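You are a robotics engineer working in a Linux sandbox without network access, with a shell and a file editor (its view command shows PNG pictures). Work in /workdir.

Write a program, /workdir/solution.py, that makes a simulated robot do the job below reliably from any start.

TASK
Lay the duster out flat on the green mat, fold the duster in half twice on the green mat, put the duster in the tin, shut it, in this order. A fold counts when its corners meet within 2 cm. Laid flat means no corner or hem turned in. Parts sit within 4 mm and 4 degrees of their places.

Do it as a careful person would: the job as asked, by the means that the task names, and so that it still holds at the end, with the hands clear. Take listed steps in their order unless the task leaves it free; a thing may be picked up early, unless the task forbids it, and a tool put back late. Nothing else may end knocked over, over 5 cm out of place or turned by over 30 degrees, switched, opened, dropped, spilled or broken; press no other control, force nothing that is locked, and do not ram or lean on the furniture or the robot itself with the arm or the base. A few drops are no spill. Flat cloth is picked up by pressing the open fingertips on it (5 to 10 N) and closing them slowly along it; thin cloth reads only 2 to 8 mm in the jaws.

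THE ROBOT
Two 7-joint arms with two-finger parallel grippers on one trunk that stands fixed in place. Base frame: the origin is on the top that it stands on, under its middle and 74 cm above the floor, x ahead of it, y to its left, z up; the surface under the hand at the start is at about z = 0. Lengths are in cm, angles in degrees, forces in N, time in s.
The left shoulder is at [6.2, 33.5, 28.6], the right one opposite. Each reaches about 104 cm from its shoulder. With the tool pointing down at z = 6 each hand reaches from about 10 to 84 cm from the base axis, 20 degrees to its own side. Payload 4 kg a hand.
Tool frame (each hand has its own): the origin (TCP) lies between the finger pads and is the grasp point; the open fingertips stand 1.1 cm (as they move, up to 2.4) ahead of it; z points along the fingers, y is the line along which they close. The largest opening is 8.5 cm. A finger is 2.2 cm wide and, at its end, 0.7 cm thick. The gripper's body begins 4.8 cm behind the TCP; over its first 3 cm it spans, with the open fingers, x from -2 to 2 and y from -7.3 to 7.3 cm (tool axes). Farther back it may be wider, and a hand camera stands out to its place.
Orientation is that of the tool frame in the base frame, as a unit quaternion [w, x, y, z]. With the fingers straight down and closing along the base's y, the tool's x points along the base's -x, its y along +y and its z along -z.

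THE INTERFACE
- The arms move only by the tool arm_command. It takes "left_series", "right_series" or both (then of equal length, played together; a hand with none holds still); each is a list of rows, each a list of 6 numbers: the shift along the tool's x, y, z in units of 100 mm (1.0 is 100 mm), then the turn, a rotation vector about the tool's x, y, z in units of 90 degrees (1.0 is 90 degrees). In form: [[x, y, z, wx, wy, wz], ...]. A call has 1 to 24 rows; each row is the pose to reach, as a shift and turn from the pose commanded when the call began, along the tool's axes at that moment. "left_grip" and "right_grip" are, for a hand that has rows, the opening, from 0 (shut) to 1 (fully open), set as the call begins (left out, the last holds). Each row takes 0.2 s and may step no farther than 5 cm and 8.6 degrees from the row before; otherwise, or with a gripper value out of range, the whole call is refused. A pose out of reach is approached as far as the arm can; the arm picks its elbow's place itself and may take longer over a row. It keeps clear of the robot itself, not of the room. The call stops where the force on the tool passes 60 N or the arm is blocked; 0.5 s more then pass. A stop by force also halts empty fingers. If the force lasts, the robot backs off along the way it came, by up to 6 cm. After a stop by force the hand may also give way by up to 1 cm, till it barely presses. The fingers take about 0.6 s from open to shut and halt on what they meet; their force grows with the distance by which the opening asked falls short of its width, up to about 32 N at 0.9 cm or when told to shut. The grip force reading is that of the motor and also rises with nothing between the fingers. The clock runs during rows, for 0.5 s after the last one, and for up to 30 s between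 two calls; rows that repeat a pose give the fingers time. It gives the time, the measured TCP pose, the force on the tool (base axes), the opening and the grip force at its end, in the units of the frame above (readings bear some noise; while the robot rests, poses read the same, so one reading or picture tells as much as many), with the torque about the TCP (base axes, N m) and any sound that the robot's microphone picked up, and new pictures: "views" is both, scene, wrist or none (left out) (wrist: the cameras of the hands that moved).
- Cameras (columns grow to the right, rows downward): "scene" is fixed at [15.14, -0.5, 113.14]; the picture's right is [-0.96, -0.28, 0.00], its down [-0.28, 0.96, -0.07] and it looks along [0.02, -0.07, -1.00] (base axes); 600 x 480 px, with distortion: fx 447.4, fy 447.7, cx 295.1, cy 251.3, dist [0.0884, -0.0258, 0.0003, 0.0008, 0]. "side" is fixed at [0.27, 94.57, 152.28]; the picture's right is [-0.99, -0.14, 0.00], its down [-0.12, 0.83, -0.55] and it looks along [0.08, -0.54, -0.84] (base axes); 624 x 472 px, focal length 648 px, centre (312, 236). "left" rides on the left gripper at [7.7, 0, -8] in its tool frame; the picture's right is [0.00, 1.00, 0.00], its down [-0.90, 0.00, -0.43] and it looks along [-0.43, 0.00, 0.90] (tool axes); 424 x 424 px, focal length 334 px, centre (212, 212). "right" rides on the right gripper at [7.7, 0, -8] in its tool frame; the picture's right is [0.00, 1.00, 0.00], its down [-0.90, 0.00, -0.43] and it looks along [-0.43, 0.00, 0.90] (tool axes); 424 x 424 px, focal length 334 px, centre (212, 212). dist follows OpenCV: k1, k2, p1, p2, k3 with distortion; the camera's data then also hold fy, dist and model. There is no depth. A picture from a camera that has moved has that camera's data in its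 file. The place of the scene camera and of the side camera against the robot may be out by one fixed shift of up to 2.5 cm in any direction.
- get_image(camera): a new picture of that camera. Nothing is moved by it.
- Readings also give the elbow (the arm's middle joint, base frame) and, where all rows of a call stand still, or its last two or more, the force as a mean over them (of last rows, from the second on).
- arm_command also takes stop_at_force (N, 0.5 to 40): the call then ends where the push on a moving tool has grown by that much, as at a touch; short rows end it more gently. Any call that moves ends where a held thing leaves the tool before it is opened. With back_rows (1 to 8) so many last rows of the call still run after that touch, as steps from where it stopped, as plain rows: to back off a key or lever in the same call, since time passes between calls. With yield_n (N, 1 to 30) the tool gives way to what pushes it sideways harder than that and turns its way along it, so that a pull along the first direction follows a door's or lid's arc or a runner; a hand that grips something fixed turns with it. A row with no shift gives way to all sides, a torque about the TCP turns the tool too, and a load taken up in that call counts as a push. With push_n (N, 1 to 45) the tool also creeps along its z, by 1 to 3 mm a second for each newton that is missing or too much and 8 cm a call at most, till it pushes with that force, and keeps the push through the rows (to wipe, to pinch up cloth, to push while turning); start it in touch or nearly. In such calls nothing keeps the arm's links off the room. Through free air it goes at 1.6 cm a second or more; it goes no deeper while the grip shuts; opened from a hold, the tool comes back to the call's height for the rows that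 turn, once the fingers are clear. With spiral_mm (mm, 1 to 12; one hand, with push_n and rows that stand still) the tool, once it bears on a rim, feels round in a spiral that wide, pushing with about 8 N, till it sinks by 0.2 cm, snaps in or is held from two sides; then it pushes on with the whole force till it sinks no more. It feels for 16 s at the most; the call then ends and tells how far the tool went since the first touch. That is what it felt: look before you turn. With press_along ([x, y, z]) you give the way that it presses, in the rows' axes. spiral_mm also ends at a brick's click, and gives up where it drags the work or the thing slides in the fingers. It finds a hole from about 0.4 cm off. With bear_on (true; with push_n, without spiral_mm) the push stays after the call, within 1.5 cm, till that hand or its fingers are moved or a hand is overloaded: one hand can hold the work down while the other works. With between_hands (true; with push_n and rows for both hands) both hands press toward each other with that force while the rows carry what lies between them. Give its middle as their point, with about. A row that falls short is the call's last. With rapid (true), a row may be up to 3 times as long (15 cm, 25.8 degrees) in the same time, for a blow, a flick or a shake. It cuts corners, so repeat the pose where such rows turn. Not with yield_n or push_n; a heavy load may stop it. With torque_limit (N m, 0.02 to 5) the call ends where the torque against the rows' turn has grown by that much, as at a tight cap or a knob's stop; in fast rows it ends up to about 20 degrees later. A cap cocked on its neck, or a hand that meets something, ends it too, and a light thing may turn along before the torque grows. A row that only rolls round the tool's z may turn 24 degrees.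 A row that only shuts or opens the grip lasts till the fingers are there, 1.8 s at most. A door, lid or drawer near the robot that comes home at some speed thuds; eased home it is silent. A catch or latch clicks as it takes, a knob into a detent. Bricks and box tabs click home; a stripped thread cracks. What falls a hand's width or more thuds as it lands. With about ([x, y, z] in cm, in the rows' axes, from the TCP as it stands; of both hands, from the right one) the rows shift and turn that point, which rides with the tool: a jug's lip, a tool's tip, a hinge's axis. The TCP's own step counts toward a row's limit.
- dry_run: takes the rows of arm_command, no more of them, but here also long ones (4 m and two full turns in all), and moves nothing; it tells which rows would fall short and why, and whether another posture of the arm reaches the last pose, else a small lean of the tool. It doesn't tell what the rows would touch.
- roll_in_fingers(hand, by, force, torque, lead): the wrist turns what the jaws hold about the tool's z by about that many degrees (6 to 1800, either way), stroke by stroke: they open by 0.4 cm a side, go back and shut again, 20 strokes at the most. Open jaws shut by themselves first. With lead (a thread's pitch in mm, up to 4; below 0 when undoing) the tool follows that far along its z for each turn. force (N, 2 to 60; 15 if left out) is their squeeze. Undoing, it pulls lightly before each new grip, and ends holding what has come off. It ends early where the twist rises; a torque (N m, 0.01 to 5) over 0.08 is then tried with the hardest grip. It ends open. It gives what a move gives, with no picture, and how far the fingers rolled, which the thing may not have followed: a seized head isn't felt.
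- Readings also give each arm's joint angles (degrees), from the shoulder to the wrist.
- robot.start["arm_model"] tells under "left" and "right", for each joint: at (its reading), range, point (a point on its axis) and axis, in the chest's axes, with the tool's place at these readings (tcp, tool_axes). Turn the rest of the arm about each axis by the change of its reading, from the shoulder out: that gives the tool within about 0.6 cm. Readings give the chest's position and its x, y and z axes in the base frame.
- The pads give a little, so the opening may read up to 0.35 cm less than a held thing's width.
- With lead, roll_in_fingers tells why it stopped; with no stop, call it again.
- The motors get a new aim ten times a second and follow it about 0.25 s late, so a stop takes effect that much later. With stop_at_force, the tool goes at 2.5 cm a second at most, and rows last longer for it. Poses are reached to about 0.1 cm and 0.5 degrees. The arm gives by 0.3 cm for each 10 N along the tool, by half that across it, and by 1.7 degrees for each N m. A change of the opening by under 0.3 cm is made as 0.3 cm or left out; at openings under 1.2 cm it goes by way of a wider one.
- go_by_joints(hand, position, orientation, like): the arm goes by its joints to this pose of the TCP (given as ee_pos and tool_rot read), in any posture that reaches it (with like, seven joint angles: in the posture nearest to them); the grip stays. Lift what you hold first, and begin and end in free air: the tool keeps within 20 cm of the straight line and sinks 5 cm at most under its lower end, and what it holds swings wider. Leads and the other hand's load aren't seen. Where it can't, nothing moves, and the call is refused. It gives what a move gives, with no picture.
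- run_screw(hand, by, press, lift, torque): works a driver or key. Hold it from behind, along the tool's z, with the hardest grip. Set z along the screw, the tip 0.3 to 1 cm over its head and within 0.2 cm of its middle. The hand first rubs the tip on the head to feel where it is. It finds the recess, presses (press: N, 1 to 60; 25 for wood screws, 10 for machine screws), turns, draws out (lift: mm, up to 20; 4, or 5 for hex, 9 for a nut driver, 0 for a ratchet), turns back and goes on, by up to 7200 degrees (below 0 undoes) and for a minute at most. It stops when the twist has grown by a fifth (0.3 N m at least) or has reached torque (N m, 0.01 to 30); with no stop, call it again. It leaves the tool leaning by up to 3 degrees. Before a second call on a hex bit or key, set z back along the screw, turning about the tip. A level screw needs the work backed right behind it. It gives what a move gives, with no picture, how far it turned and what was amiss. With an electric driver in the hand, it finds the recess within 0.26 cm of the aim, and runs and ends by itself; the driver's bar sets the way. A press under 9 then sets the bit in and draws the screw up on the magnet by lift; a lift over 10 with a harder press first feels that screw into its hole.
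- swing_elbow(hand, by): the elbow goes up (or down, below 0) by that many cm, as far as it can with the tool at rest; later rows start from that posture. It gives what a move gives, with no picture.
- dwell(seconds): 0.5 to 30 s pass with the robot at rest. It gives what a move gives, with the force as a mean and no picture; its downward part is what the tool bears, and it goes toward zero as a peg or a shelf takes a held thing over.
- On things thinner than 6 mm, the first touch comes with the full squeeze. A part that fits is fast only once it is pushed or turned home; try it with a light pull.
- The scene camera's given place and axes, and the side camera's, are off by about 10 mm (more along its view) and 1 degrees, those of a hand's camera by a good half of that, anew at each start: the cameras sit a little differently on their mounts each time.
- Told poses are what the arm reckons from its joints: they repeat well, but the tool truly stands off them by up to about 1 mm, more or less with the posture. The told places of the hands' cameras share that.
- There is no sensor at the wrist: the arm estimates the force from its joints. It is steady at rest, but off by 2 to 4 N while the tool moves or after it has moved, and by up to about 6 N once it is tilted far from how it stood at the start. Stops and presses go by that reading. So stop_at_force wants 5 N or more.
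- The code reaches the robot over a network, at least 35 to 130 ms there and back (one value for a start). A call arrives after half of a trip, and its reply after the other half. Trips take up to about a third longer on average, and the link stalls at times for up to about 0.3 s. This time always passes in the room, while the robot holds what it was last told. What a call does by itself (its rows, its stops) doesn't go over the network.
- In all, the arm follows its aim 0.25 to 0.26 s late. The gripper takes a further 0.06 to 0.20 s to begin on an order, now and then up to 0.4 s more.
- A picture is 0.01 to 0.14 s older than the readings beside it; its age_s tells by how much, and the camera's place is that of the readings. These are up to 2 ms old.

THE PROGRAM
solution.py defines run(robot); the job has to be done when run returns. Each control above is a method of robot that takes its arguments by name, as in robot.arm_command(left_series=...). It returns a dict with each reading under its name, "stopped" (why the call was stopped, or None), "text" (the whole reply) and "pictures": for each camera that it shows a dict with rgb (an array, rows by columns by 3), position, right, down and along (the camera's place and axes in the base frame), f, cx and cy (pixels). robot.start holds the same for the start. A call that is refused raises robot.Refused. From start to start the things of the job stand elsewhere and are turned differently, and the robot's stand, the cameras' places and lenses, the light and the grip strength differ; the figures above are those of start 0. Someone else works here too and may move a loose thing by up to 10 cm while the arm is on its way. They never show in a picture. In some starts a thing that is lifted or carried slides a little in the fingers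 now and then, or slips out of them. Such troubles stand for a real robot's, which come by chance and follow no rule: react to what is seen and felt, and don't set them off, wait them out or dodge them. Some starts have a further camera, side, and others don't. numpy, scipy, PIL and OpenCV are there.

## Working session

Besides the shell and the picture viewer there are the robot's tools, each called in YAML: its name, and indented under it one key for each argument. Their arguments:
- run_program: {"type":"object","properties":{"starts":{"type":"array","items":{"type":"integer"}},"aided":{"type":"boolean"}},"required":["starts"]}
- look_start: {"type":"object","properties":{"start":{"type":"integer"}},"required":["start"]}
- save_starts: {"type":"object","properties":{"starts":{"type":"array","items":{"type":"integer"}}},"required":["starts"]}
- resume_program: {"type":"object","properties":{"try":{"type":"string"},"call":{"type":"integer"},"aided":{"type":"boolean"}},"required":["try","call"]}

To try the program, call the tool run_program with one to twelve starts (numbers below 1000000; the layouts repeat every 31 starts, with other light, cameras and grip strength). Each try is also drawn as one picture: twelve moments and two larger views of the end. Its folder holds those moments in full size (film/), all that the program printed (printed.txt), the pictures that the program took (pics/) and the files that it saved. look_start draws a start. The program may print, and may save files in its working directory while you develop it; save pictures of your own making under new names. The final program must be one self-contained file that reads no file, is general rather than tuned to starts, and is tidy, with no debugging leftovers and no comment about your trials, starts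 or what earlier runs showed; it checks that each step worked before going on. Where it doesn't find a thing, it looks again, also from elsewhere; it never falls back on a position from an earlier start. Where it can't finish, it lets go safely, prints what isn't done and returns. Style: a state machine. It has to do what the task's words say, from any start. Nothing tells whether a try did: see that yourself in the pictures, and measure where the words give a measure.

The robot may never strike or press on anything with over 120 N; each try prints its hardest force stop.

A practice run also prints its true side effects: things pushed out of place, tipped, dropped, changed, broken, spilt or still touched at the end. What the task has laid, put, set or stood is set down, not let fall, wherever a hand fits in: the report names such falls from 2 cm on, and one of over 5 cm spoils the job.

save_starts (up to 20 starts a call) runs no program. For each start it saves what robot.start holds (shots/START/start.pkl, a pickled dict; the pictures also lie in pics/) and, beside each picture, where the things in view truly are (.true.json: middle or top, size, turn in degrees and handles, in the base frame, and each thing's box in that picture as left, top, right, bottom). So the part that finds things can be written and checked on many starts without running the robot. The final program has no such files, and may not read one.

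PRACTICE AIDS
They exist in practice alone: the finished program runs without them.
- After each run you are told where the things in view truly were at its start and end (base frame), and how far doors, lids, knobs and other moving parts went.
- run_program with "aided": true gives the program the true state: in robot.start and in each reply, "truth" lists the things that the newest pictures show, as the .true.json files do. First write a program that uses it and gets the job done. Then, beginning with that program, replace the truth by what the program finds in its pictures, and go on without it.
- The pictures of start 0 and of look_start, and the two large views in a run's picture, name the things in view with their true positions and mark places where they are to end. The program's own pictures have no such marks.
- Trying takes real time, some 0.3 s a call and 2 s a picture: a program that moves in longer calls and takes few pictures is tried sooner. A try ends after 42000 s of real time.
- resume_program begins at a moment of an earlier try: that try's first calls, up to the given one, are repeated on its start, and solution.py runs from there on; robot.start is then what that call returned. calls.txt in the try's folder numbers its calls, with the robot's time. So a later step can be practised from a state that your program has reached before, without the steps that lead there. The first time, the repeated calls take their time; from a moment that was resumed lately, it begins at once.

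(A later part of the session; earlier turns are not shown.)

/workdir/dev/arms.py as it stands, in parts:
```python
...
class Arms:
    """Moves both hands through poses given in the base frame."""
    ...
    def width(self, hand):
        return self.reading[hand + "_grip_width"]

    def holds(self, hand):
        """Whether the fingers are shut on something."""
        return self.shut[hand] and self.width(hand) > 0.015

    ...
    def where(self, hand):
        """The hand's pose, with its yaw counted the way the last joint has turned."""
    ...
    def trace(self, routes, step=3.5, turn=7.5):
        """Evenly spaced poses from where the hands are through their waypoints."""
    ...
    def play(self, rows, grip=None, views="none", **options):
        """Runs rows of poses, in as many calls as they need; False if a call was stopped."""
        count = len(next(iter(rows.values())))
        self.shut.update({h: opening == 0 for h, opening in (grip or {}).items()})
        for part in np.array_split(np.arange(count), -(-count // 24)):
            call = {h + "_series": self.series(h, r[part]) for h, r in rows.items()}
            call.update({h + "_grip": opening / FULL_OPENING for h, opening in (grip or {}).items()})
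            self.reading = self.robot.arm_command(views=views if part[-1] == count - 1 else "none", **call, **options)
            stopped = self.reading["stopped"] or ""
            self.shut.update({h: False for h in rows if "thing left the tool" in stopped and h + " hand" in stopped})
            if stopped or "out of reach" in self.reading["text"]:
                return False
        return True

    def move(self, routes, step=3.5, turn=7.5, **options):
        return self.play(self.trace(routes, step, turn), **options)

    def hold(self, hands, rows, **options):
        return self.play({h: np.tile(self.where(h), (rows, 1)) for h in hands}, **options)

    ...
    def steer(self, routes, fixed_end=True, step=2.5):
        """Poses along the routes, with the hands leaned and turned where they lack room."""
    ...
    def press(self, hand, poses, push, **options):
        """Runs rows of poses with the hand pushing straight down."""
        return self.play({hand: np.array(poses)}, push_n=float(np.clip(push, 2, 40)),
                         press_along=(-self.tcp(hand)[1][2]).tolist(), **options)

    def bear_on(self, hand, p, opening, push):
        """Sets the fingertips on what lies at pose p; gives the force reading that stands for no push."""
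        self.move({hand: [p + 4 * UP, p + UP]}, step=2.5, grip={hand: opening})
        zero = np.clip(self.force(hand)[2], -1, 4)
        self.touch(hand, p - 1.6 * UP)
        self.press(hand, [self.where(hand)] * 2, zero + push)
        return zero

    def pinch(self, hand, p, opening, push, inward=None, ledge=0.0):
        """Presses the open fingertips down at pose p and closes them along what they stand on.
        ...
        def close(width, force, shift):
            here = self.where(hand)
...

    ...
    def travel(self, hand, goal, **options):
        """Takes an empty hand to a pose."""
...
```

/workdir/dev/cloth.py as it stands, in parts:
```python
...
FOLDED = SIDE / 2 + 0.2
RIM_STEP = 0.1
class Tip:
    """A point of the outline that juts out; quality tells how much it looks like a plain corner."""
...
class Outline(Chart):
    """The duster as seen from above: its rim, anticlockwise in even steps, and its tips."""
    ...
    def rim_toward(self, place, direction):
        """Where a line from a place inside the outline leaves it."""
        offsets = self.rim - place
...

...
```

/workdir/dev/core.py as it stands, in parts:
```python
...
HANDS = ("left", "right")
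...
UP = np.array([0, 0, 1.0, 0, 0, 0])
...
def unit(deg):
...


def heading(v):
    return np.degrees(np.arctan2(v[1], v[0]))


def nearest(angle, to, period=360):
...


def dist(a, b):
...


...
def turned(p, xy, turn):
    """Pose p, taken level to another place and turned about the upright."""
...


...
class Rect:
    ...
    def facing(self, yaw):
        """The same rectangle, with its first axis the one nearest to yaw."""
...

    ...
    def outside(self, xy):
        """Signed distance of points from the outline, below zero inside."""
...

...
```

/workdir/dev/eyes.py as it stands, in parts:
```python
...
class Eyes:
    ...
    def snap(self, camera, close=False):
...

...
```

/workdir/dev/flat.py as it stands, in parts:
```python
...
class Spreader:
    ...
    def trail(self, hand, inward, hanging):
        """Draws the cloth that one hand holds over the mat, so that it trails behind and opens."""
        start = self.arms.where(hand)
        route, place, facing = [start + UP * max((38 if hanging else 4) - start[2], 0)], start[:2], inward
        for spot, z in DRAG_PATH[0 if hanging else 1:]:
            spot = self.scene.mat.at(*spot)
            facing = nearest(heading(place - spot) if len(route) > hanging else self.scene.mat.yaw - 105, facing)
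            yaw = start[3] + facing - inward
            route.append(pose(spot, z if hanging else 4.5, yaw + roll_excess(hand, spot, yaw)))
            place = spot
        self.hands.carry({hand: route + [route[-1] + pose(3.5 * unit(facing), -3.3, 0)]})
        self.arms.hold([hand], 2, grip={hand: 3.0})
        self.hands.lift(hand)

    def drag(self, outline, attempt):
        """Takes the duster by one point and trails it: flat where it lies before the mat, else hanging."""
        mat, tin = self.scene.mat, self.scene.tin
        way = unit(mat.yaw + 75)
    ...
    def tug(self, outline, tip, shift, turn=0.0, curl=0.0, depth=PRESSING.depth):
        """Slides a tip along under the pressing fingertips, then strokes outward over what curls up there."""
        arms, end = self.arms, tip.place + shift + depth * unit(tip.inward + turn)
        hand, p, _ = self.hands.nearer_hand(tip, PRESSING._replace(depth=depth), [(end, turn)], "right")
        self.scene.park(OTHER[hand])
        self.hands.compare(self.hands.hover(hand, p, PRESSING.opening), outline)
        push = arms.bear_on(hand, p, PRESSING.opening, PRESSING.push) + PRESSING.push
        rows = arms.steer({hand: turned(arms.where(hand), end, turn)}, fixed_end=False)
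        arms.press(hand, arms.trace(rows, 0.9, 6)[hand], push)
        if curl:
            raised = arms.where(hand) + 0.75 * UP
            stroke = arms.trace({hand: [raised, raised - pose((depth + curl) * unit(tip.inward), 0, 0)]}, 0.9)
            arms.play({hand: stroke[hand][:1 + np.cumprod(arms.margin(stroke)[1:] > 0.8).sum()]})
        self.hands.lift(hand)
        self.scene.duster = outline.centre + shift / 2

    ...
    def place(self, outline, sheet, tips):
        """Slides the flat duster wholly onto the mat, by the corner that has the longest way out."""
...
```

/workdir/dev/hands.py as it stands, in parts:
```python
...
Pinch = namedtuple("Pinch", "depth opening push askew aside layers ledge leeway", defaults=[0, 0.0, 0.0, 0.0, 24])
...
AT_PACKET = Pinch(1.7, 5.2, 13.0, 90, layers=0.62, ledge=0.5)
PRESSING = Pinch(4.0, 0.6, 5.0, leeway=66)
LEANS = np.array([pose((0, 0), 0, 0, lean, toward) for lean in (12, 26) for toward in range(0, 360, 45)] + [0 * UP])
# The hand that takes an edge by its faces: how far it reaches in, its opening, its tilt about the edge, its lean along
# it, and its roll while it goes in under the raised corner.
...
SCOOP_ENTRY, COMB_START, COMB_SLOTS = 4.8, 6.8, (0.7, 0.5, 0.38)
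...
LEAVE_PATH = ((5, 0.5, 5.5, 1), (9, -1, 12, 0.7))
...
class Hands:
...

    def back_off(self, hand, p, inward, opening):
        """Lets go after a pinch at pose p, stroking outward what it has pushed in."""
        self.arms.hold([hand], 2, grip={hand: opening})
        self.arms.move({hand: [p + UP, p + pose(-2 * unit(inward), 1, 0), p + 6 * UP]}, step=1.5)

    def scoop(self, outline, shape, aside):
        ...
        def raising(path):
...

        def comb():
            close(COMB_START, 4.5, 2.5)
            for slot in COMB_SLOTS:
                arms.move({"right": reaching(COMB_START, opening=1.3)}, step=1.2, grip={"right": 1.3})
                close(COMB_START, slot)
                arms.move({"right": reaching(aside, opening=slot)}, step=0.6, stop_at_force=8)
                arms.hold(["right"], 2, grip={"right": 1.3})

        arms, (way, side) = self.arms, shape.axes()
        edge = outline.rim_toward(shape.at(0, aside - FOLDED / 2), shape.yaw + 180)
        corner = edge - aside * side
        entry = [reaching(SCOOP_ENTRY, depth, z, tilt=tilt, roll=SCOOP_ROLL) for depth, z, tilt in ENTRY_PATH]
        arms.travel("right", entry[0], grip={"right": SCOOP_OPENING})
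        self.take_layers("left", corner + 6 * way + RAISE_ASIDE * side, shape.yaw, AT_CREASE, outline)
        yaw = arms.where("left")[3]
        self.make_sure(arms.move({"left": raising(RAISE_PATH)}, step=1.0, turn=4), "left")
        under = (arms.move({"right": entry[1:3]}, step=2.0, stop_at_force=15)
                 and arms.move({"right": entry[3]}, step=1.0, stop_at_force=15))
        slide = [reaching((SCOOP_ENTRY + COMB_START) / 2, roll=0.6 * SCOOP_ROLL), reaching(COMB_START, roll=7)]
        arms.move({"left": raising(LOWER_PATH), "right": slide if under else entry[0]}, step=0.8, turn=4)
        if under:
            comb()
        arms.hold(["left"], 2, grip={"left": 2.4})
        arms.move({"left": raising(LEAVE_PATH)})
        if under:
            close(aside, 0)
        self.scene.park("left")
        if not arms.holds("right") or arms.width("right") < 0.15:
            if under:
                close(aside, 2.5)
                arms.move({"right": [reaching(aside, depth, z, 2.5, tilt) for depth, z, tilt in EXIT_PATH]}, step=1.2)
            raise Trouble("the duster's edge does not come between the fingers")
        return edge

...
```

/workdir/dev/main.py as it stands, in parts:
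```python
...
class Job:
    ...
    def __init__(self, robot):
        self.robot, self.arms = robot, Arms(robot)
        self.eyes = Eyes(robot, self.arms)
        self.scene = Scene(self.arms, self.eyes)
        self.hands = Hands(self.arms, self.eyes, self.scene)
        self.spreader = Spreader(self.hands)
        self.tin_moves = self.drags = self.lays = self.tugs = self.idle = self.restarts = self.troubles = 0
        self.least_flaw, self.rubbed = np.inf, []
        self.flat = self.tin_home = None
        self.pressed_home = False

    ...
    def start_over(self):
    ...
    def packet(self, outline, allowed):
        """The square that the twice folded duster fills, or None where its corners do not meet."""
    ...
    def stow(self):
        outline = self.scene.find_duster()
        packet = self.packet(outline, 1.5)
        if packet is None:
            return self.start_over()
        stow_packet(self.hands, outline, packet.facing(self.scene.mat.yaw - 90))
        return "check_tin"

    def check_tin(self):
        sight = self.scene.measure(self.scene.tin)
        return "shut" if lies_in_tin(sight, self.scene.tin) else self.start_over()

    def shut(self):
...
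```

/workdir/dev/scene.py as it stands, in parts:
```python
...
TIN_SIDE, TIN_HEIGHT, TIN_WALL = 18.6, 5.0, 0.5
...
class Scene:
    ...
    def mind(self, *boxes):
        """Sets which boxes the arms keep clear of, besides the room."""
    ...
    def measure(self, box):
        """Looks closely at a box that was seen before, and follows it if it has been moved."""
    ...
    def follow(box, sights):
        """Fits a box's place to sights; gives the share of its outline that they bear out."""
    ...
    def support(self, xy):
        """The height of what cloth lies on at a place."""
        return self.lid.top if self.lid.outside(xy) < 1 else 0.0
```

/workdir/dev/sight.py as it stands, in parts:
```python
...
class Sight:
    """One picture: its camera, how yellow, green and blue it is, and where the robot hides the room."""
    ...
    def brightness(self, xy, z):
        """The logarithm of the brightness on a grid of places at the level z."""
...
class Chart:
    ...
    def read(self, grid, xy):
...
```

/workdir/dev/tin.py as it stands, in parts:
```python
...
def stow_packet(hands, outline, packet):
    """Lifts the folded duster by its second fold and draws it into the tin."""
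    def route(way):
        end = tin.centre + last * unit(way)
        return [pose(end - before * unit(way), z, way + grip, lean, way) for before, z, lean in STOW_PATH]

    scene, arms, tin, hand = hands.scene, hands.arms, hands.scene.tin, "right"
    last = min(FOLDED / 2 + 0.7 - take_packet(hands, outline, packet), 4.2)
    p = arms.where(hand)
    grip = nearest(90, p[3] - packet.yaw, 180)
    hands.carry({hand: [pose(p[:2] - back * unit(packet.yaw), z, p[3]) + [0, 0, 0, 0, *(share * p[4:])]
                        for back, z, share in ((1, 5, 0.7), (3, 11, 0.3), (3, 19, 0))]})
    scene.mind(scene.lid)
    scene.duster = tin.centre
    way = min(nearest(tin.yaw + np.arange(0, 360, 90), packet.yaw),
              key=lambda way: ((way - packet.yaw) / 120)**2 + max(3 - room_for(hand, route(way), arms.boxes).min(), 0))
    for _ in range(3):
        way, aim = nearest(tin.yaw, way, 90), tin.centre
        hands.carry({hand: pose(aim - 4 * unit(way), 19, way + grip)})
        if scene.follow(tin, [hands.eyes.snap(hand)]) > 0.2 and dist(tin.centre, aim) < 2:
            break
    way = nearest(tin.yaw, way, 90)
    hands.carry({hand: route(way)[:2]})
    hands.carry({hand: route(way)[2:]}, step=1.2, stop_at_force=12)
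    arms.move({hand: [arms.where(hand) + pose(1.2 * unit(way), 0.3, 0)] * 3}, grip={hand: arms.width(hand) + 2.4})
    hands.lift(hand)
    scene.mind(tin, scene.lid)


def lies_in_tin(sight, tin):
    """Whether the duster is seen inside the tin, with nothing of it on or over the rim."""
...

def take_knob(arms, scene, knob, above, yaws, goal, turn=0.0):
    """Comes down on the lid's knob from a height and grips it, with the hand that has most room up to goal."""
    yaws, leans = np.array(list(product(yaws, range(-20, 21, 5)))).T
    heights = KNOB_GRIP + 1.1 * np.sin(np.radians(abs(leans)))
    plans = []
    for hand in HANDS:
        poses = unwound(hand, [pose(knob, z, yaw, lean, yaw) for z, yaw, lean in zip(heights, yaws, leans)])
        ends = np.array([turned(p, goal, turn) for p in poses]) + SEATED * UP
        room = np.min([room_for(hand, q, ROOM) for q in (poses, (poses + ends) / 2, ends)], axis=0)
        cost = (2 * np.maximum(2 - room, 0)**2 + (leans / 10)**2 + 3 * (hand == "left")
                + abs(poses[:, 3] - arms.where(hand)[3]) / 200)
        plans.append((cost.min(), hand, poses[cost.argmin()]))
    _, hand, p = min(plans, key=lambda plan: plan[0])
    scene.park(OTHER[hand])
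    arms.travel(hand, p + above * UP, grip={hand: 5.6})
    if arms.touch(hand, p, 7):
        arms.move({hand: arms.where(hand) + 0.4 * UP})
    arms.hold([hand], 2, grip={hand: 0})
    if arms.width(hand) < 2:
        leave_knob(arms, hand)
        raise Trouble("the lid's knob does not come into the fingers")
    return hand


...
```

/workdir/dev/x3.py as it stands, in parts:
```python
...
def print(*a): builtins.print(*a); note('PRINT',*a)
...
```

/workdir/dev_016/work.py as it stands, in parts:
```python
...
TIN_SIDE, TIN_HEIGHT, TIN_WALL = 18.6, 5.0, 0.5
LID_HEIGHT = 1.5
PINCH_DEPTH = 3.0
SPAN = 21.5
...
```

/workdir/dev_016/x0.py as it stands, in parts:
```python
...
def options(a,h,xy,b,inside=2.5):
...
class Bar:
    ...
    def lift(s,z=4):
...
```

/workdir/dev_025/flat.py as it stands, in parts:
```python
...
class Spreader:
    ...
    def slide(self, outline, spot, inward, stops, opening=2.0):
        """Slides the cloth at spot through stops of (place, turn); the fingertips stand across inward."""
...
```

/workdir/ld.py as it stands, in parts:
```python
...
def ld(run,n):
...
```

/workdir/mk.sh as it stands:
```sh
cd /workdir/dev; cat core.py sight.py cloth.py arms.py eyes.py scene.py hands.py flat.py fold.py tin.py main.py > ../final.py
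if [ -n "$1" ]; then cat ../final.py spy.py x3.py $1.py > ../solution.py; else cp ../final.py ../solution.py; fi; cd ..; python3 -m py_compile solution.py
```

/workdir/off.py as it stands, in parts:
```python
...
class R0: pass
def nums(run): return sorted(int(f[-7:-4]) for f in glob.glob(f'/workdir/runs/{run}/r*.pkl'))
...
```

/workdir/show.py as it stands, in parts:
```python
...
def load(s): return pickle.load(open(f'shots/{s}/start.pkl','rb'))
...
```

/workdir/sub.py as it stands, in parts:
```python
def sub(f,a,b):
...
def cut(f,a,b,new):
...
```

View /workdir/m.png

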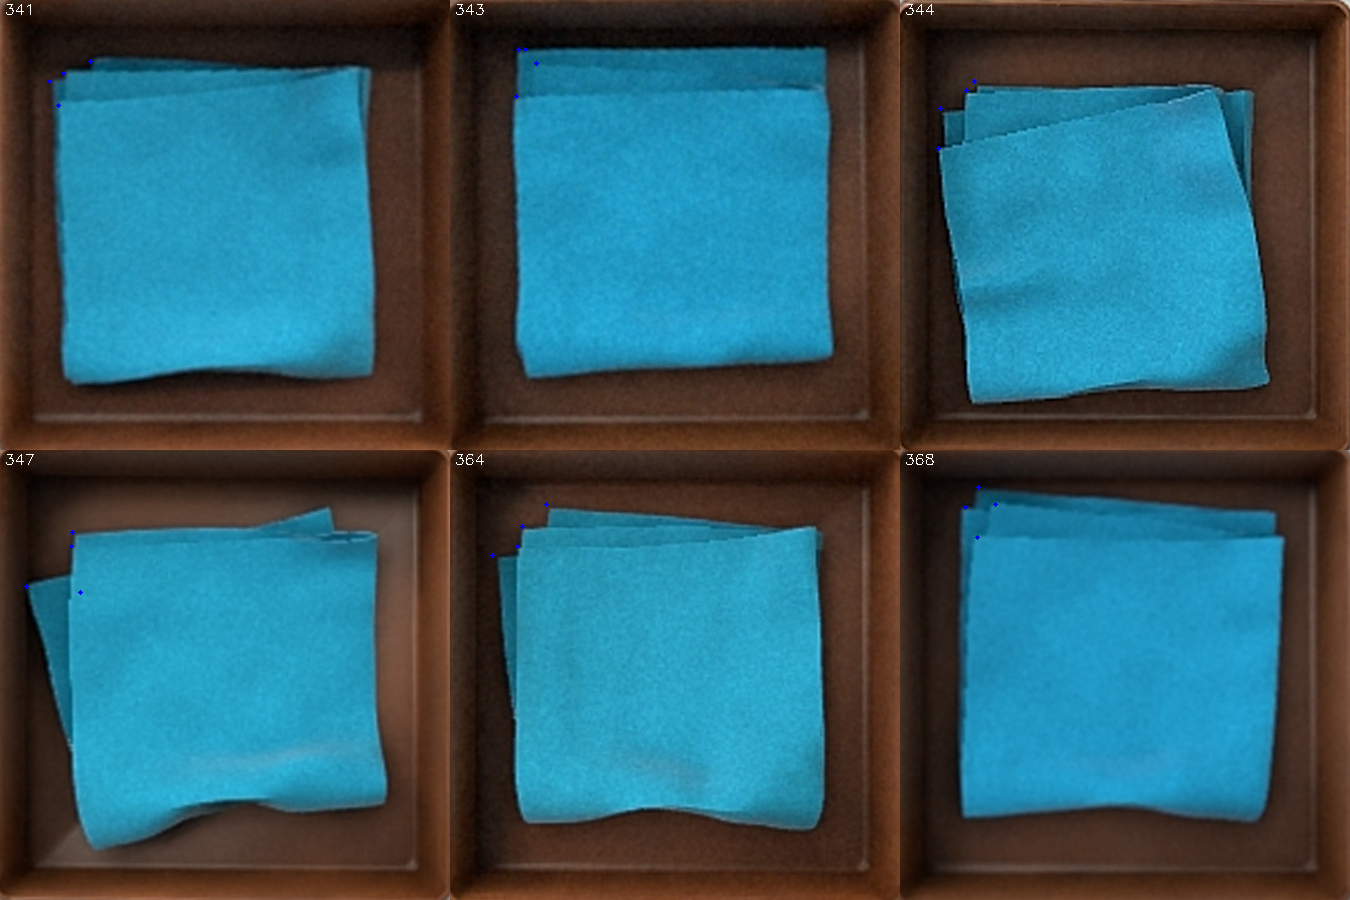

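```bash
cd /workdir; cat sub.py; cat ff.sh; cat dev/fake.py; grep -h "left the tool" runs/049_start386/log.txt | cut -c1-260
```

```text
def sub(f,a,b):
    f='/workdir/dev/'+f+'.py'; s=open(f).read(); assert s.count(a)==1,(f,a,s.count(a)); open(f,'w').write(s.replace(a,b))
def cut(f,a,b,new):
    f='/workdir/dev/'+f+'.py'; s=open(f).read(); assert s.count(a)==1,(f,a,s.count(a)); i=s.index(a); j=s.index(b,i+1) if b else len(s); open(f,'w').write(s[:i]+new+s[j:])
for n in "$@"; do (V=1 timeout 550 python3 dev/fake.py $n 2>&1 | grep -v '^[0-9]' | sed 's/^STATE //' | cut -c1-150 | uniq | tail -22 | tr '\n' ';' > /tmp/f$n.txt) & done; wait; for n in "$@"; do echo "[$n] $(cat /tmp/f$n.txt)"; done
# kinematic stand-in for the robot with a crude renderer, to check plans offline:  fake.py LAYOUT
import numpy as np,pickle,copy,sys,cv2,json,time
from scipy.spatial.transform import Rotation as Rot
class Fake:
    class Refused(Exception): pass
    def __init__(s,n,S,flat=None):
        s.S=S; start=pickle.load(open(f'/workdir/shots/{n}/start.pkl','rb')); T={t['name']:t for t in json.load(open(f'/workdir/shots/{n}/pics/000_scene.true.json'))['things']}
        s.pics=start['pictures']; s.r={k:v for k,v in start.items() if k not in('pictures','arm_model')}; s.r.update(stopped=None,text=''); s.t=0
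        s.tin=S.Rect(T['tin']['centre'],T['tin']['yaw'],18.6,5); s.lid=S.Rect(T['tin lid']['centre'],T['tin lid']['yaw'],18.8,1.5)
        c=np.array(T['duster']['own_corners'])[:,:2]; d=c[3]-c[2]; d/=np.linalg.norm(d); n_=np.array([d[1],-d[0]]); m=(c[2]+c[3])/2
        s.poly=np.array([c[2],c[2]+6*(d+n_),m+7*n_,c[3]+6*(n_-d),c[3],c[3]-6*(n_+d),m-8*n_,c[2]+6*(d-n_)]); s.own=[6,7,0,4]
        if flat: s.poly=S.Rect(flat[:2],flat[2],flat[3:5]).corners(); s.own=[0,1,2,3]
        s.rng=np.random.default_rng(n); s.held={}; s.start=s.reply(['scene','left','right'])
    def picture(s,c):
        S=s.S; p=dict(s.pics[c])
        if c in S.HANDS:
            P,R=s.tcp(c); p.update(position=(P+R@[7.7,0,-8]).tolist(),right=R[:,1].tolist(),down=(R@[-.9026,0,-.4305]).tolist(),along=(R@[-.4305,0,.9026]).tolist())
        p.pop('dist',None); H,W=p['rgb'].shape[:2]; v,u=np.indices((H,W)); A=np.array([p['right'],p['down'],p['along']])
        ray=np.dstack([(u-p['cx'])/p['f'],(v-p['cy'])/p.get('fy',p['f']),np.ones((H,W))])@A; o=np.array(p['position'])
        g=lambda z:o[:2]+ray[...,:2]*((z-o[2])/np.minimum(ray[...,2:],-1e-3))
        im=np.full((H,W,3),150,np.uint8); im[S.Rect((15,17),0,(36.6,37.6)).outside(g(.2))<0]=(40,100,65)
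        for z in(0,2.5,5): im[s.tin.outside(g(z))<0]=(30,50,105)
        G=np.zeros((1400,1400),np.uint8); cv2.fillPoly(G,[np.int32((s.poly+60)*10)],1); q=np.clip((g(.3)+60)*10+.5,0,1399).astype(int); im[(G[q[...,1],q[...,0]]>0)&((s.tin.outside(g(5))<-.5)|(s.tin.outside(s.poly.mean(0))>0))]=(170,130,20)
        for z in(s.lid.top-1.5,s.lid.top): im[s.lid.outside(g(z))<0]=(30,50,105)
        im[np.linalg.norm(g(s.lid.top+1.2)-s.lid.centre,axis=-1)<1.4]=160
        p['rgb']=im; return p
    def tcp(s,h): w,x,y,z=s.r[h+'_tool_rot']; return np.array(s.r[h+'_ee_pos']),Rot.from_quat([x,y,z,w]).as_matrix()
    def where(s,h): a=s.S.Arms.__new__(s.S.Arms); a.reading=s.r; return a.where(h)
    def reply(s,cams):
        s.r['time']=round(s.t,1)
        return dict(copy.deepcopy(s.r),pictures={c:s.picture(c) for c in cams},truth=[dict(name='duster',centre=s.poly.mean(0).tolist(),own_corners=np.c_[s.poly[s.own],[.3]*4].round(1).tolist(),top_z=1,lies_open=.5),dict(name='tin',top=0)]+[dict(name=k,centre=b.centre.round(2).tolist(),yaw=b.yaw,tilt=0) for k,b in(('tin',s.tin),('tin lid',s.lid))] if cams else [])
    def _set(s,h,p,R):
        S=s.S; x,y,z,w=Rot.from_matrix(R).as_quat(); s.r[h+'_ee_pos']=p.round(2).tolist(); s.r[h+'_tool_rot']=[w,x,y,z]
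        q,e,_=S.posture(h,s.where(h)); s.r[h+'_joint angles']=(q[0]*S.MIRROR[h]).tolist(); s.r[h+'_elbow']=e[0].tolist()
    def arm_command(s,**k):
        S=s.S; s.top=0; s.r['stopped']=None; hs=[h for h in S.HANDS if h+'_series' in k]; old={h:s.where(h) for h in hs}
        for h in hs:
            rows=np.array(k[h+'_series']); p,R=s.tcp(h); z=np.vstack([np.zeros(6),rows]); m=3 if k.get('rapid') else 1
            Q=Rot.from_rotvec(z[:,3:]*90,degrees=True); w=old[h]
            if len(rows)>24 or np.linalg.norm(np.diff(z[:,:3],axis=0),axis=1).max()>.5*m or np.degrees((Q[:-1].inv()*Q[1:]).magnitude()).max()>8.6*m: raise s.Refused('step')
            if h+'_grip' in k:
                s.r[h+'_grip_width']=k[h+'_grip']*8.5
                if k[h+'_grip']>.05: s.held.pop(h,None)
                elif h not in s.held:
                    if w[2]<1.9 and cv2.pointPolygonTest(np.float32(s.poly),tuple(map(float,w[:2])),True)>-.5: s.held[h]='poly'
                    elif np.linalg.norm(w[:2]-s.lid.centre)<1.5: s.held[h]='lid'
                    elif abs(s.tin.outside(w[:2]))<1.5: s.held[h]='tin'
                if h in s.held: s.r[h+'_grip_width']=dict(poly=1.2 if cv2.contourArea(np.float32(s.poly))<450 and len(s.poly)==4 else .22,tin=.4,lid=2.5)[s.held[h]]
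            for r in rows: s._set(h,p+R@r[:3]*10,R@Rot.from_rotvec(r[3:]*90,degrees=True).as_matrix()); s.top=max(s.top,s.where(h)[2])
            floor={'tin':2.2,'lid':1.7+4.3*(S.dist(s.where(h)[:2],s.tin.centre)<3)}.get(s.held.get(h),.3)
            if 'stop_at_force' in k and s.where(h)[2]<floor: p,R=s.tcp(h); s._set(h,p+[0,0,floor-s.where(h)[2]],R); s.r['stopped']='force'
            if 'push_n' in k and h+'_grip' not in k and h not in s.held and S.dist(old[h][:2],s.where(h)[:2])>.5:
                w=s.where(h); t=np.radians(np.clip(w[3]-old[h][3],-2,9)); s.poly=(s.poly-old[h][:2])@np.array([[np.cos(t),np.sin(t)],[-np.sin(t),np.cos(t)]])+w[:2]
        cloth=[h for h in s.held if s.held[h]=='poly']
        if len(cloth)==2 and len(hs)==2:
            a,b=s.where('left'),s.where('right'); m=(a+b)[:2]/2; d=(a-b)[:2]/S.dist(a[:2],b[:2]); n=np.array([d[1],-d[0]]); mv=m-(old['left']+old['right'])[:2]/2
            if abs(mv@n)>2: s.dirn=n*np.sign(mv@n)
            if max(a[2],b[2])>1.9 and abs(mv@n)>0: s.high=max(s.top,getattr(s,'high',0))
            wide=S.dist(a[:2],b[:2])>17; rnd=lambda k:s.rng.normal(size=2)*k
            if min(a[2],b[2])<3.8 and getattr(s,'high',0)>8:
                if s.high>28: r=S.Rect(m-9.4*s.dirn+rnd(1),S.heading(d)+rnd(3)[0],27.7)
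                elif wide: r=S.Rect(m-5.2*s.dirn+rnd(.5),S.heading(d)+rnd(1.5)[0],(28,14.2))
                elif s.high>18: r=S.Rect(s.tin.centre,s.tin.yaw,14.2)
                else: r=S.Rect(m-5.2*s.dirn+rnd(.5),S.heading(d)+rnd(2)[0],14.2)
                s.poly=r.corners(); s.own=[0,1,2,3]; s.high=0
        else:
            for h in hs:
                if h in s.held:
                    w=s.where(h); t=np.radians(w[3]-old[h][3]); R=np.array([[np.cos(t),np.sin(t)],[-np.sin(t),np.cos(t)]])
                    if s.held[h]=='poly':
                        area=cv2.contourArea(np.float32(s.poly))
                        if len(s.poly)==4 and area<250:
                            if s.tin.outside(w[:2])<0 and w[2]<4: s.poly=S.Rect(s.tin.centre,s.tin.yaw,14.2).corners()
                        elif len(s.poly)==4 and area<450:
                            if s.top>8 and 1.8<w[2]<4: s.poly=S.Rect(w[:2]+[0,2.2],0,14.2).corners()
                        elif len(cloth)==1 and S.dist(w[:2],old[h][:2])>12:
                            u=S.unit(-95+s.rng.normal()*8); v=np.array([-u[1],u[0]]); c=w[:2]
                            u=S.unit(-108+s.rng.normal()*5); v=np.array([-u[1],u[0]]); s.poly=np.array([c-2*u,c+8*u-4*v,c+22*u-9*v,c+36*u,c+20*u+16*v,c+14*u+10*v,c+9*u+5*v]); s.own=[0,2,3,4]
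                    else:
                        b=getattr(s,s.held[h]); b.centre=(b.centre-old[h][:2])@R+w[:2]; b.yaw+=np.degrees(t)
                        if s.held[h]=='lid': b.top+=w[2]-old[h][2]
        s.t+=len(rows)*.2+.6; v=k.get('views','none')
        return s.reply((hs if v in('wrist','both') else [])+(['scene'] if v in('scene','both') else []))
    def go_by_joints(s,hand,position,orientation,like):
        w,x,y,z=orientation; s.r[hand+'_joint angles']=like; s._set(hand,np.array(position),Rot.from_quat([x,y,z,w]).as_matrix()); return s.reply([])
    def dwell(s,seconds): s.t+=seconds; return s.reply([])
    def get_image(s,camera): r=s.reply([camera]); return dict(time=None,pictures=r['pictures'],text='',truth=r['truth'])
if __name__=='__main__':
    import os; sys.path.insert(0,'/workdir'); import solution as S
    n=int(sys.argv[1]); d=f'/workdir/runs/fake_start{n}'; os.system(f'rm -rf {d}; mkdir -p {d}'); os.chdir(d)
    f=Fake(n%31,S,[float(v) for v in sys.argv[2:]]); t=time.process_time(); S.run(f); print('sim',round(f.t),'cpu',round(time.process_time()-t))
163 arm_ t=364.6 real=3492 {'views': 'wrist', 'stop_at_force': 8} stopped in row 5 (left hand): the held thing left the tool; the commanded pose is now the measured one 
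```

```bash
cd /workdir; cat > k6.py <<'EOF'
from sub import *
sub('arms','''{h: False for h in rows if "thing left the tool"''','''{h: False for h in HANDS if "thing left the tool"''')
sub('hands','''                arms.hold(["right"], 2, grip={"right": 1.3})

''','''                arms.hold(["right"], 2, grip={"right": 1.3})
                if not arms.holds("left"):
                    return False
            return True

''')
sub('hands','''        def comb():
            close(COMB_START, 4.5, 2.5)''','''        def comb():
            """Draws the layers out through a narrowing slot; False if that pulls the crease from the left hand."""
            close(COMB_START, 4.5, 2.5)''')
sub('hands','''        if under:
            comb()
        arms.hold(["left"], 2, grip={"left": 2.4})
        arms.move({"left": raising(LEAVE_PATH)})
        if under:
            close(aside, 0)
''','''        combed = under and comb()
        arms.hold(["left"], 2, grip={"left": 2.4})
        arms.move({"left": raising(LEAVE_PATH)})
        if combed:
            close(aside, 0)
''')
sub('hands','''PRESSING = Pinch(4.0, 0.6, 5.0, leeway=66)
''','''PRESSING = Pinch(4.0, 0.6, 5.0, leeway=66)
STROKING = Pinch(2.8, 6.5, 5.0, leeway=0)
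''')
sub('hands','''    def back_off(self, hand, p, inward, opening):''','''    def slide(self, hand, p, pinch, end, turn):
        """Presses the fingertips on the cloth at pose p and draws it along to a place."""
        arms = self.arms
        push = arms.bear_on(hand, p, pinch.opening, pinch.push) + pinch.push
        rows = arms.steer({hand: turned(arms.where(hand), end, turn)}, fixed_end=False)
        arms.press(hand, arms.trace(rows, 0.9, 6)[hand], push)

    def back_off(self, hand, p, inward, opening):''')
cut('flat','''        push = arms.bear_on(hand, p, PRESSING.opening''','''        if curl:''','''        self.hands.slide(hand, p, PRESSING, end, turn)
''')
sub('scene','''        return self.lid.top if self.lid.outside(xy) < 1 else 0.0''','''        return self.lid.top if self.lid.outside(xy) < 1 else IN_TIN if self.tin.outside(xy) < -TIN_WALL else 0.0''')
sub('scene','''LID_HEIGHT = 1.5
''','''LID_HEIGHT, IN_TIN = 1.5, 1.0
''')
sub('tin','''    """Lifts the folded duster by its second fold and draws it into the tin."""''','''    """Lifts the folded duster by its second fold and draws it into the tin; gives the way that its open edge faces."""''')
sub('tin','''    hands.lift(hand)
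    scene.mind(tin, scene.lid)

''','''    hands.lift(hand)
    scene.mind(tin, scene.lid)
    return way + 180

''')
sub('tin','''def take_knob(''','''def top_layer_lag(sight, rim, way):
    """How far the top layer's edge, which shows as a step in brightness, lies back from a place on the open edge."""
    depths = np.arange(0.3, 4.8, RIM_STEP)
    grid = rim - depths[:, None, None] * unit(way) + np.linspace(-0.8, 0.8, 9)[:, None] * unit(way + 90)
    light = sight.brightness(grid, IN_TIN).mean(1)
    steps = light[6:] - light[:-6]
    return depths[3:-3][(steps == maximum_filter1d(steps, 7)) & (steps > 0.075)].max(initial=0)


def even_out(hands, sight, way):
    """Strokes the top layer in the tin out to the open edge, which faces one way; False if it reaches there already."""
    scene, tin, aside = hands.scene, hands.scene.tin, unit(way + 90)
    outline, aim = Outline([sight], tin.centre, 11, IN_TIN), tin.centre
    rims = [outline.rim_toward(outline.centre + side * FOLDED / 3 * aside, way) for side in (1, -1)]
    left, right = lags = [top_layer_lag(sight, rim, way) for rim in rims]
    if max(left, np.mean(lags)) < 1.1:
        return False
    slope, edge = np.clip((left - right) / dist(*rims), -0.2, 0.2), Tip(np.mean(rims, 0) - np.mean(lags) * unit(way), way + 180, 0)
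    scene.mind(scene.lid)
    p = hands.options("right", edge, STROKING)[0][0]
    hands.arms.travel("right", p + 12 * UP, grip={"right": STROKING.opening})
    if scene.follow(tin, [hands.eyes.snap("right")]) > 0.2 and dist(tin.centre, aim) < 1.5:
        end = p[:2] + np.mean(lags) * unit(way) - slope * FOLDED / 2 * aside
        hands.slide("right", p, STROKING, end, -np.degrees(slope))
        hands.lift("right")
    scene.mind(tin, scene.lid)
    return True


def take_knob(''')
sub('main','''        stow_packet(self.hands, outline, packet.facing(self.scene.mat.yaw - 90))
        return "check_tin"
''','''        self.open_edge = stow_packet(self.hands, outline, packet.facing(self.scene.mat.yaw - 90))
        self.strokes = 0
        return "check_tin"
''')
sub('main','''        sight = self.scene.measure(self.scene.tin)
        return "shut" if lies_in_tin(sight, self.scene.tin) else self.start_over()
''','''        sight, tin = self.scene.measure(self.scene.tin), self.scene.tin
        if not lies_in_tin(sight, tin):
            return self.start_over()
        self.strokes += 1
        if self.strokes <= 3 and even_out(self.hands, sight, nearest(tin.yaw, self.open_edge, 90)):
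            return "check_tin"
        return "shut"
''')
sub('main','''self.tin_moves = self.drags = self.lays = self.tugs = self.idle = self.restarts = self.troubles = 0''','''self.tin_moves = self.drags = self.lays = self.tugs = self.strokes = self.idle = self.restarts = self.troubles = 0''')
sub('main','''self.flat = self.tin_home = None''','''self.flat = self.tin_home = self.open_edge = None''')
EOF
python3 k6.py
cat > t54.py <<'EOF'
from off import *
import pickle
for r_ in sys.argv[1:]:
  for dd in sorted(glob.glob(f'runs/{r_}_start*')):
    run=dd[5:]
    L=open(f'runs/{run}/log.txt').read(); 
    for m in re.findall(r'STATE check_tin after call (\d+)',L):
      ns=[n for n in nums(run) if n>int(m)]
      if not ns: continue
      st=pickle.load(open(sorted(glob.glob(f'runs/{run}/state*.pk'))[-1],'rb'))
      d=ld(run,ns[0])
      if 'right' not in d['pictures']: continue
      r=R0(); r.start=d; a=Arms(r); p=d['pictures']['right']; s=Sight(p,st['gains']['right'],st['fixes']['right'],((),()),a.width('right'))
      t={t['name']:t for t in d['truth']}
      if 'duster' not in t: continue
      T=np.array(t['duster']['own_corners']); tin=[x for x in d['truth'] if x['name']=='tin' and 'centre' in x][0]; c=np.array(tin['centre'])[:2]
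      way=nearest(tin['yaw'],heading(T[:,:2].mean(0)-c)-45,90); o=Outline([s],c,11,1.0)
      if o.area<80: continue
      k=np.argsort(T[:,2]); v=(T[:,:2]-c)@unit(way); v=(v-v.max())[k]; u=(T[:,:2]-c)@unit(way+90); u=(u-u[k[0]])[k]
      rims=[o.rim_toward(o.centre+sd*FOLDED/3*unit(way+90),way) for sd in(1,-1)]
      print(run,m,'max %.1f'%max(dist(a,b) for a in T[:,:2] for b in T[:,:2]),'along',v.round(1),'side',u.round(1),'lags',np.round([top_layer_lag(s,x,way) for x in rims],1))
EOF
sh mk.sh s14; python3 t54.py 044 045 046 047 048 2>&1 | tail -40
```

```text
Traceback (most recent call last):
  File "/workdir/t54.py", line 21, in <module>
    print(run,m,'max %.1f'%max(dist(a,b) for a in T[:,:2] for b in T[:,:2]),'along',v.round(1),'side',u.round(1),'lags',np.round([top_layer_lag(s,x,way) for x in rims],1))
                                                                                                                                  ^^^^^^^^^^^^^
NameError: name 'top_layer_lag' is not defined
```

```bash
cd /workdir; cat off.py; python3 -c "
import solution; print(solution.__file__, hasattr(solution,'top_layer_lag'))"; grep -c top_layer_lag final.py solution.py dev/tin.py
```

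```text
import glob,re,sys,time
from ld import *
exec(''.join(open(f'/workdir/dev/{n}.py').read() for n in ('core','sight','cloth','arms','eyes')))
class R0: pass
def nums(run): return sorted(int(f[-7:-4]) for f in glob.glob(f'/workdir/runs/{run}/r*.pkl'))
def replay(run,fixes=None,only=None):
    r=R0(); r.start=ld(run,0); a=Arms(r); e=Eyes(r,a); out={}
    if fixes: e.fixes.update(fixes)
    if r.start['time']>1:
        import pickle; e.gains=pickle.load(open(f'/workdir/cal{run.split("start")[1]}.pkl','rb'))[0]
    for n in nums(run)[1:]:
        if only and n not in only: continue
        d=ld(run,n)
        if 'left_ee_pos' in d: a.reading=d
        for c,p in d['pictures'].items():
            s=Sight(p,e.gains[c],e.fixes[c],e.hiding(c),a.width(c) if c in HANDS else None); s.rgb=p['rgb']; s.cam=c; s.truth={t['name']:t for t in d.get('truth',[])}; s.n=n
            out[n,c]=s
    return out,{t['name']:t for t in r.start.get('truth',[])}
def calib(run):
    S,T=replay(run); L=list(S.values())
    ch=Chart([L[2],L[5]],'green',(15,15),40,0.4).keep_largest(1.5); m0=bounding(ch.rim,0.2)
    mat,fx=calibrate([(s.cam,s) for s in L[1:8]],m0)
    for s in L[1:]: s.correct(fx[s.cam])
    return L,T
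def topdown(s,ch,z=0.3):
    at=s.pixels(np.dstack([ch.xy,np.full(ch.xy.shape[:2],z)])).astype(np.float32)
    return cv2.remap(s.rgb[:,:,::-1],at,None,cv2.INTER_CUBIC)
def px(ch,p): return tuple(int(v) for v in np.round((np.asarray(p)[:2]-ch.origin)/ch.cell))
def show(ims,cols):
    ims=[np.ascontiguousarray(i) for i in ims]
    while len(ims)%cols: ims.append(0*ims[0])
    cv2.imwrite('/workdir/m.png',np.vstack([np.hstack(ims[i:i+cols]) for i in range(0,len(ims),cols)]))
def upright(im): return np.ascontiguousarray(im.transpose(1,0,2)[::-1,::-1])
def draw(s,o,c=None,label='',size=530):
    im=upright(topdown(s,o)); k=size/len(im); im=cv2.resize(im,(size,size),interpolation=cv2.INTER_CUBIC)
    P=lambda p:tuple(int(v) for v in (size-(np.asarray(p)[:2]-o.origin)/o.cell*k-k/2)[::-1])
    for p,op in zip(o.rim[::3],o.open[::3]): cv2.circle(im,P(p),0,(255,0,0) if op else (0,0,255),-1)
    if c is not None:
        for i,p in enumerate(c): cv2.circle(im,P(p),2,(255,255,255),-1);cv2.putText(im,str(i),P(p),0,.45,(255,255,255),1)
    for t in o.tips:
        cv2.line(im,P(t.place),P(t.place+2*unit(t.inward)),(0,0,255),1); cv2.putText(im,f'{t.quality:.2f}',P(t.place-1.5*unit(t.inward)),0,.4,(0,0,200),1)
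    cv2.putText(im,label,(3,14),0,.5,(0,0,255),1)
    return im
/workdir/solution.py True
final.py:2
solution.py:2
dev/tin.py:2
```

```bash
cd /workdir; sed -i "s/^import pickle/import pickle\nexec(''.join(open(f'dev\/{n}.py').read() for n in ('scene','hands','tin')))/" t54.py; python3 t54.py 044 045 046 047 048 2>&1 | tail -40
```

```text
044_start155 215 max 1.3 along [-0.6 -0.2  0.  -1.3] side [0.  0.8 0.4 0.7] lags [1.3 0.6]
044_start157 209 max 2.6 along [-1.  -0.7  0.  -2.1] side [ 0.  -0.6 -0.9  0.5] lags [0.9 1.4]
044_start158 209 max 1.5 along [-0.3 -0.4 -1.4  0. ] side [ 0.   0.3 -0.3 -0.9] lags [1.5 1.2]
044_start160 210 max 1.4 along [-0.1 -0.1  0.  -1.3] side [ 0.   0.1 -0.2  0.4] lags [1.3 0.6]
044_start161 289 max 3.3 along [-1.7  0.  -2.4 -0.3] side [ 0.  -0.1  2.2 -0.2] lags [0.6 1.4]
044_start162 200 max 2.0 along [ 0.  -0.  -0.5 -2. ] side [ 0.   0.2 -0.9  0.4] lags [0.  1.4]
044_start163 211 max 0.9 along [ 0.  -0.4 -0.5 -0.9] side [ 0.  -0.  -0.1 -0.2] lags [0.6 0.8]
044_start163 225 max 0.9 along [ 0.  -0.4 -0.5 -0.9] side [ 0.  -0.  -0.1 -0.2] lags [0.6 0.7]
044_start165 213 max 1.3 along [-0.4 -0.2  0.  -1.2] side [ 0.  -0.2 -1.  -0.5] lags [1.3 2.2]
044_start165 264 max 1.3 along [-0.3 -0.2  0.  -1.2] side [ 0.  -0.1 -1.  -0.4] lags [1.3 2.1]
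044_start167 245 max 2.6 along [ 0.  -1.3 -1.7 -0.1] side [ 0.  -0.3 -1.4 -2.6] lags [1.7 2.2]
044_start169 201 max 2.8 along [-1.3 -2.1  0.  -0.9] side [ 0.   0.9 -0.9 -0.4] lags [1.1 1.1]
044_start173 201 max 2.5 along [ 0.  -2.1 -1.1 -1.2] side [0.  1.4 0.7 0.8] lags [0.7 0.6]
044_start181 218 max 3.4 along [ 0.  -2.5 -2.2 -0.8] side [ 0.   1.5  0.1 -1.5] lags [2.3 1.7]
045_start157 213 max 5.2 along [ 0.  -1.1 -3.1 -4.7] side [ 0.  -0.2  2.4  2.3] lags [3.6 0. ]
045_start160 227 max 1.9 along [-1.9 -0.4  0.  -0.2] side [ 0.  -0.1 -0.1 -0.1] lags [0.  1.3]
045_start165 227 max 0.8 along [-0.8 -0.1  0.  -0.1] side [ 0.  -0.1  0.1 -0.1] lags [0.  0.8]
045_start167 220 max 3.2 along [ 0.  -1.1 -0.4 -3.2] side [0.  0.5 0.1 0.6] lags [0. 0.]
045_start169 225 max 3.9 along [-1.4 -3.4  0.  -1.7] side [ 0.   0.7 -1.2 -1.1] lags [1.6 0. ]
045_start181 216 max 2.2 along [ 0.  -0.3 -2.2 -0. ] side [ 0.   0.1  0.2 -0.3] lags [0. 0.]
047_start314 245 max 2.0 along [-0.4 -0.4  0.  -1.8] side [ 0.   0.  -0.7  0.2] lags [1.7 1. ]
047_start339 207 max 4.8 along [-4.2 -0.7 -0.6  0. ] side [ 0.  -2.2 -2.3 -2.3] lags [2.7 0.6]
048_start341 231 max 2.4 along [-0.9 -0.5  0.  -1.9] side [ 0.  -0.6 -1.8 -0.4] lags [1.9 4.3]
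048_start341 249 max 2.4 along [-0.9 -0.5  0.  -1.9] side [ 0.  -0.7 -1.8 -0.4] lags [1.9 4.4]
048_start341 266 max 2.4 along [-0.9 -0.5  0.  -1.9] side [ 0.  -0.7 -1.8 -0.4] lags [1.9 4.4]
048_start341 281 max 2.4 along [-0.9 -0.5  0.  -1.9] side [ 0.  -0.7 -1.8 -0.4] lags [1.9 4.4]
048_start343 214 max 2.1 along [-0.   0.  -2.1 -0.6] side [ 0.   0.3  0.4 -0.5] lags [2.2 1.9]
048_start344 228 max 3.4 along [ 0.  -1.2 -0.4 -3. ] side [0.  1.5 0.3 1.6] lags [2.  1.1]
048_start347 246 max 3.1 along [ 0.  -2.7 -0.6 -2.4] side [ 0.  -0.4  0.   2. ] lags [0.6 2.3]
048_start348 214 max 1.3 along [-0.2 -0.4  0.  -1.2] side [ 0.   0.1 -0.8 -0.4] lags [1.2 2.1]
048_start363 236 max 1.1 along [-0.4 -0.3  0.  -0.9] side [ 0.   0.1 -0.5 -0.9] lags [1.  0.7]
048_start363 263 max 1.1 along [-0.4 -0.3  0.  -0.9] side [ 0.   0.1 -0.5 -0.9] lags [0.8 0.6]
048_start363 282 max 1.2 along [-0.4 -0.3  0.  -0.9] side [ 0.   0.1 -0.4 -0.9] lags [0.9 0.6]
048_start363 302 max 1.2 along [-0.4 -0.2  0.  -0.9] side [ 0.   0.2 -0.4 -0.7] lags [0.9 0.6]
048_start364 254 max 3.3 along [-2.3  0.  -1.  -1.9] side [ 0.  -2.4 -1.3 -1.1] lags [1.7 0. ]
048_start368 215 max 2.2 along [ 0.  -0.9 -2.2 -0.8] side [ 0.   0.6  0.1 -0.8] lags [2.  1.1]
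048_start368 236 max 2.2 along [ 0.  -0.9 -2.2 -0.8] side [ 0.   0.6  0.  -0.8] lags [2.  1.3]
048_start368 252 max 2.2 along [ 0.  -0.9 -2.2 -0.8] side [ 0.   0.6  0.  -0.8] lags [2.  1.4]
```

```bash
cd /workdir; python3 t51.py 330 4 045_start167 045_start181 044_start162 044_start157 044_start165 045_start157 047_start314 048_start348 044_start173 044_start169 044_start161 045_start160
```

```text
(no output)
```

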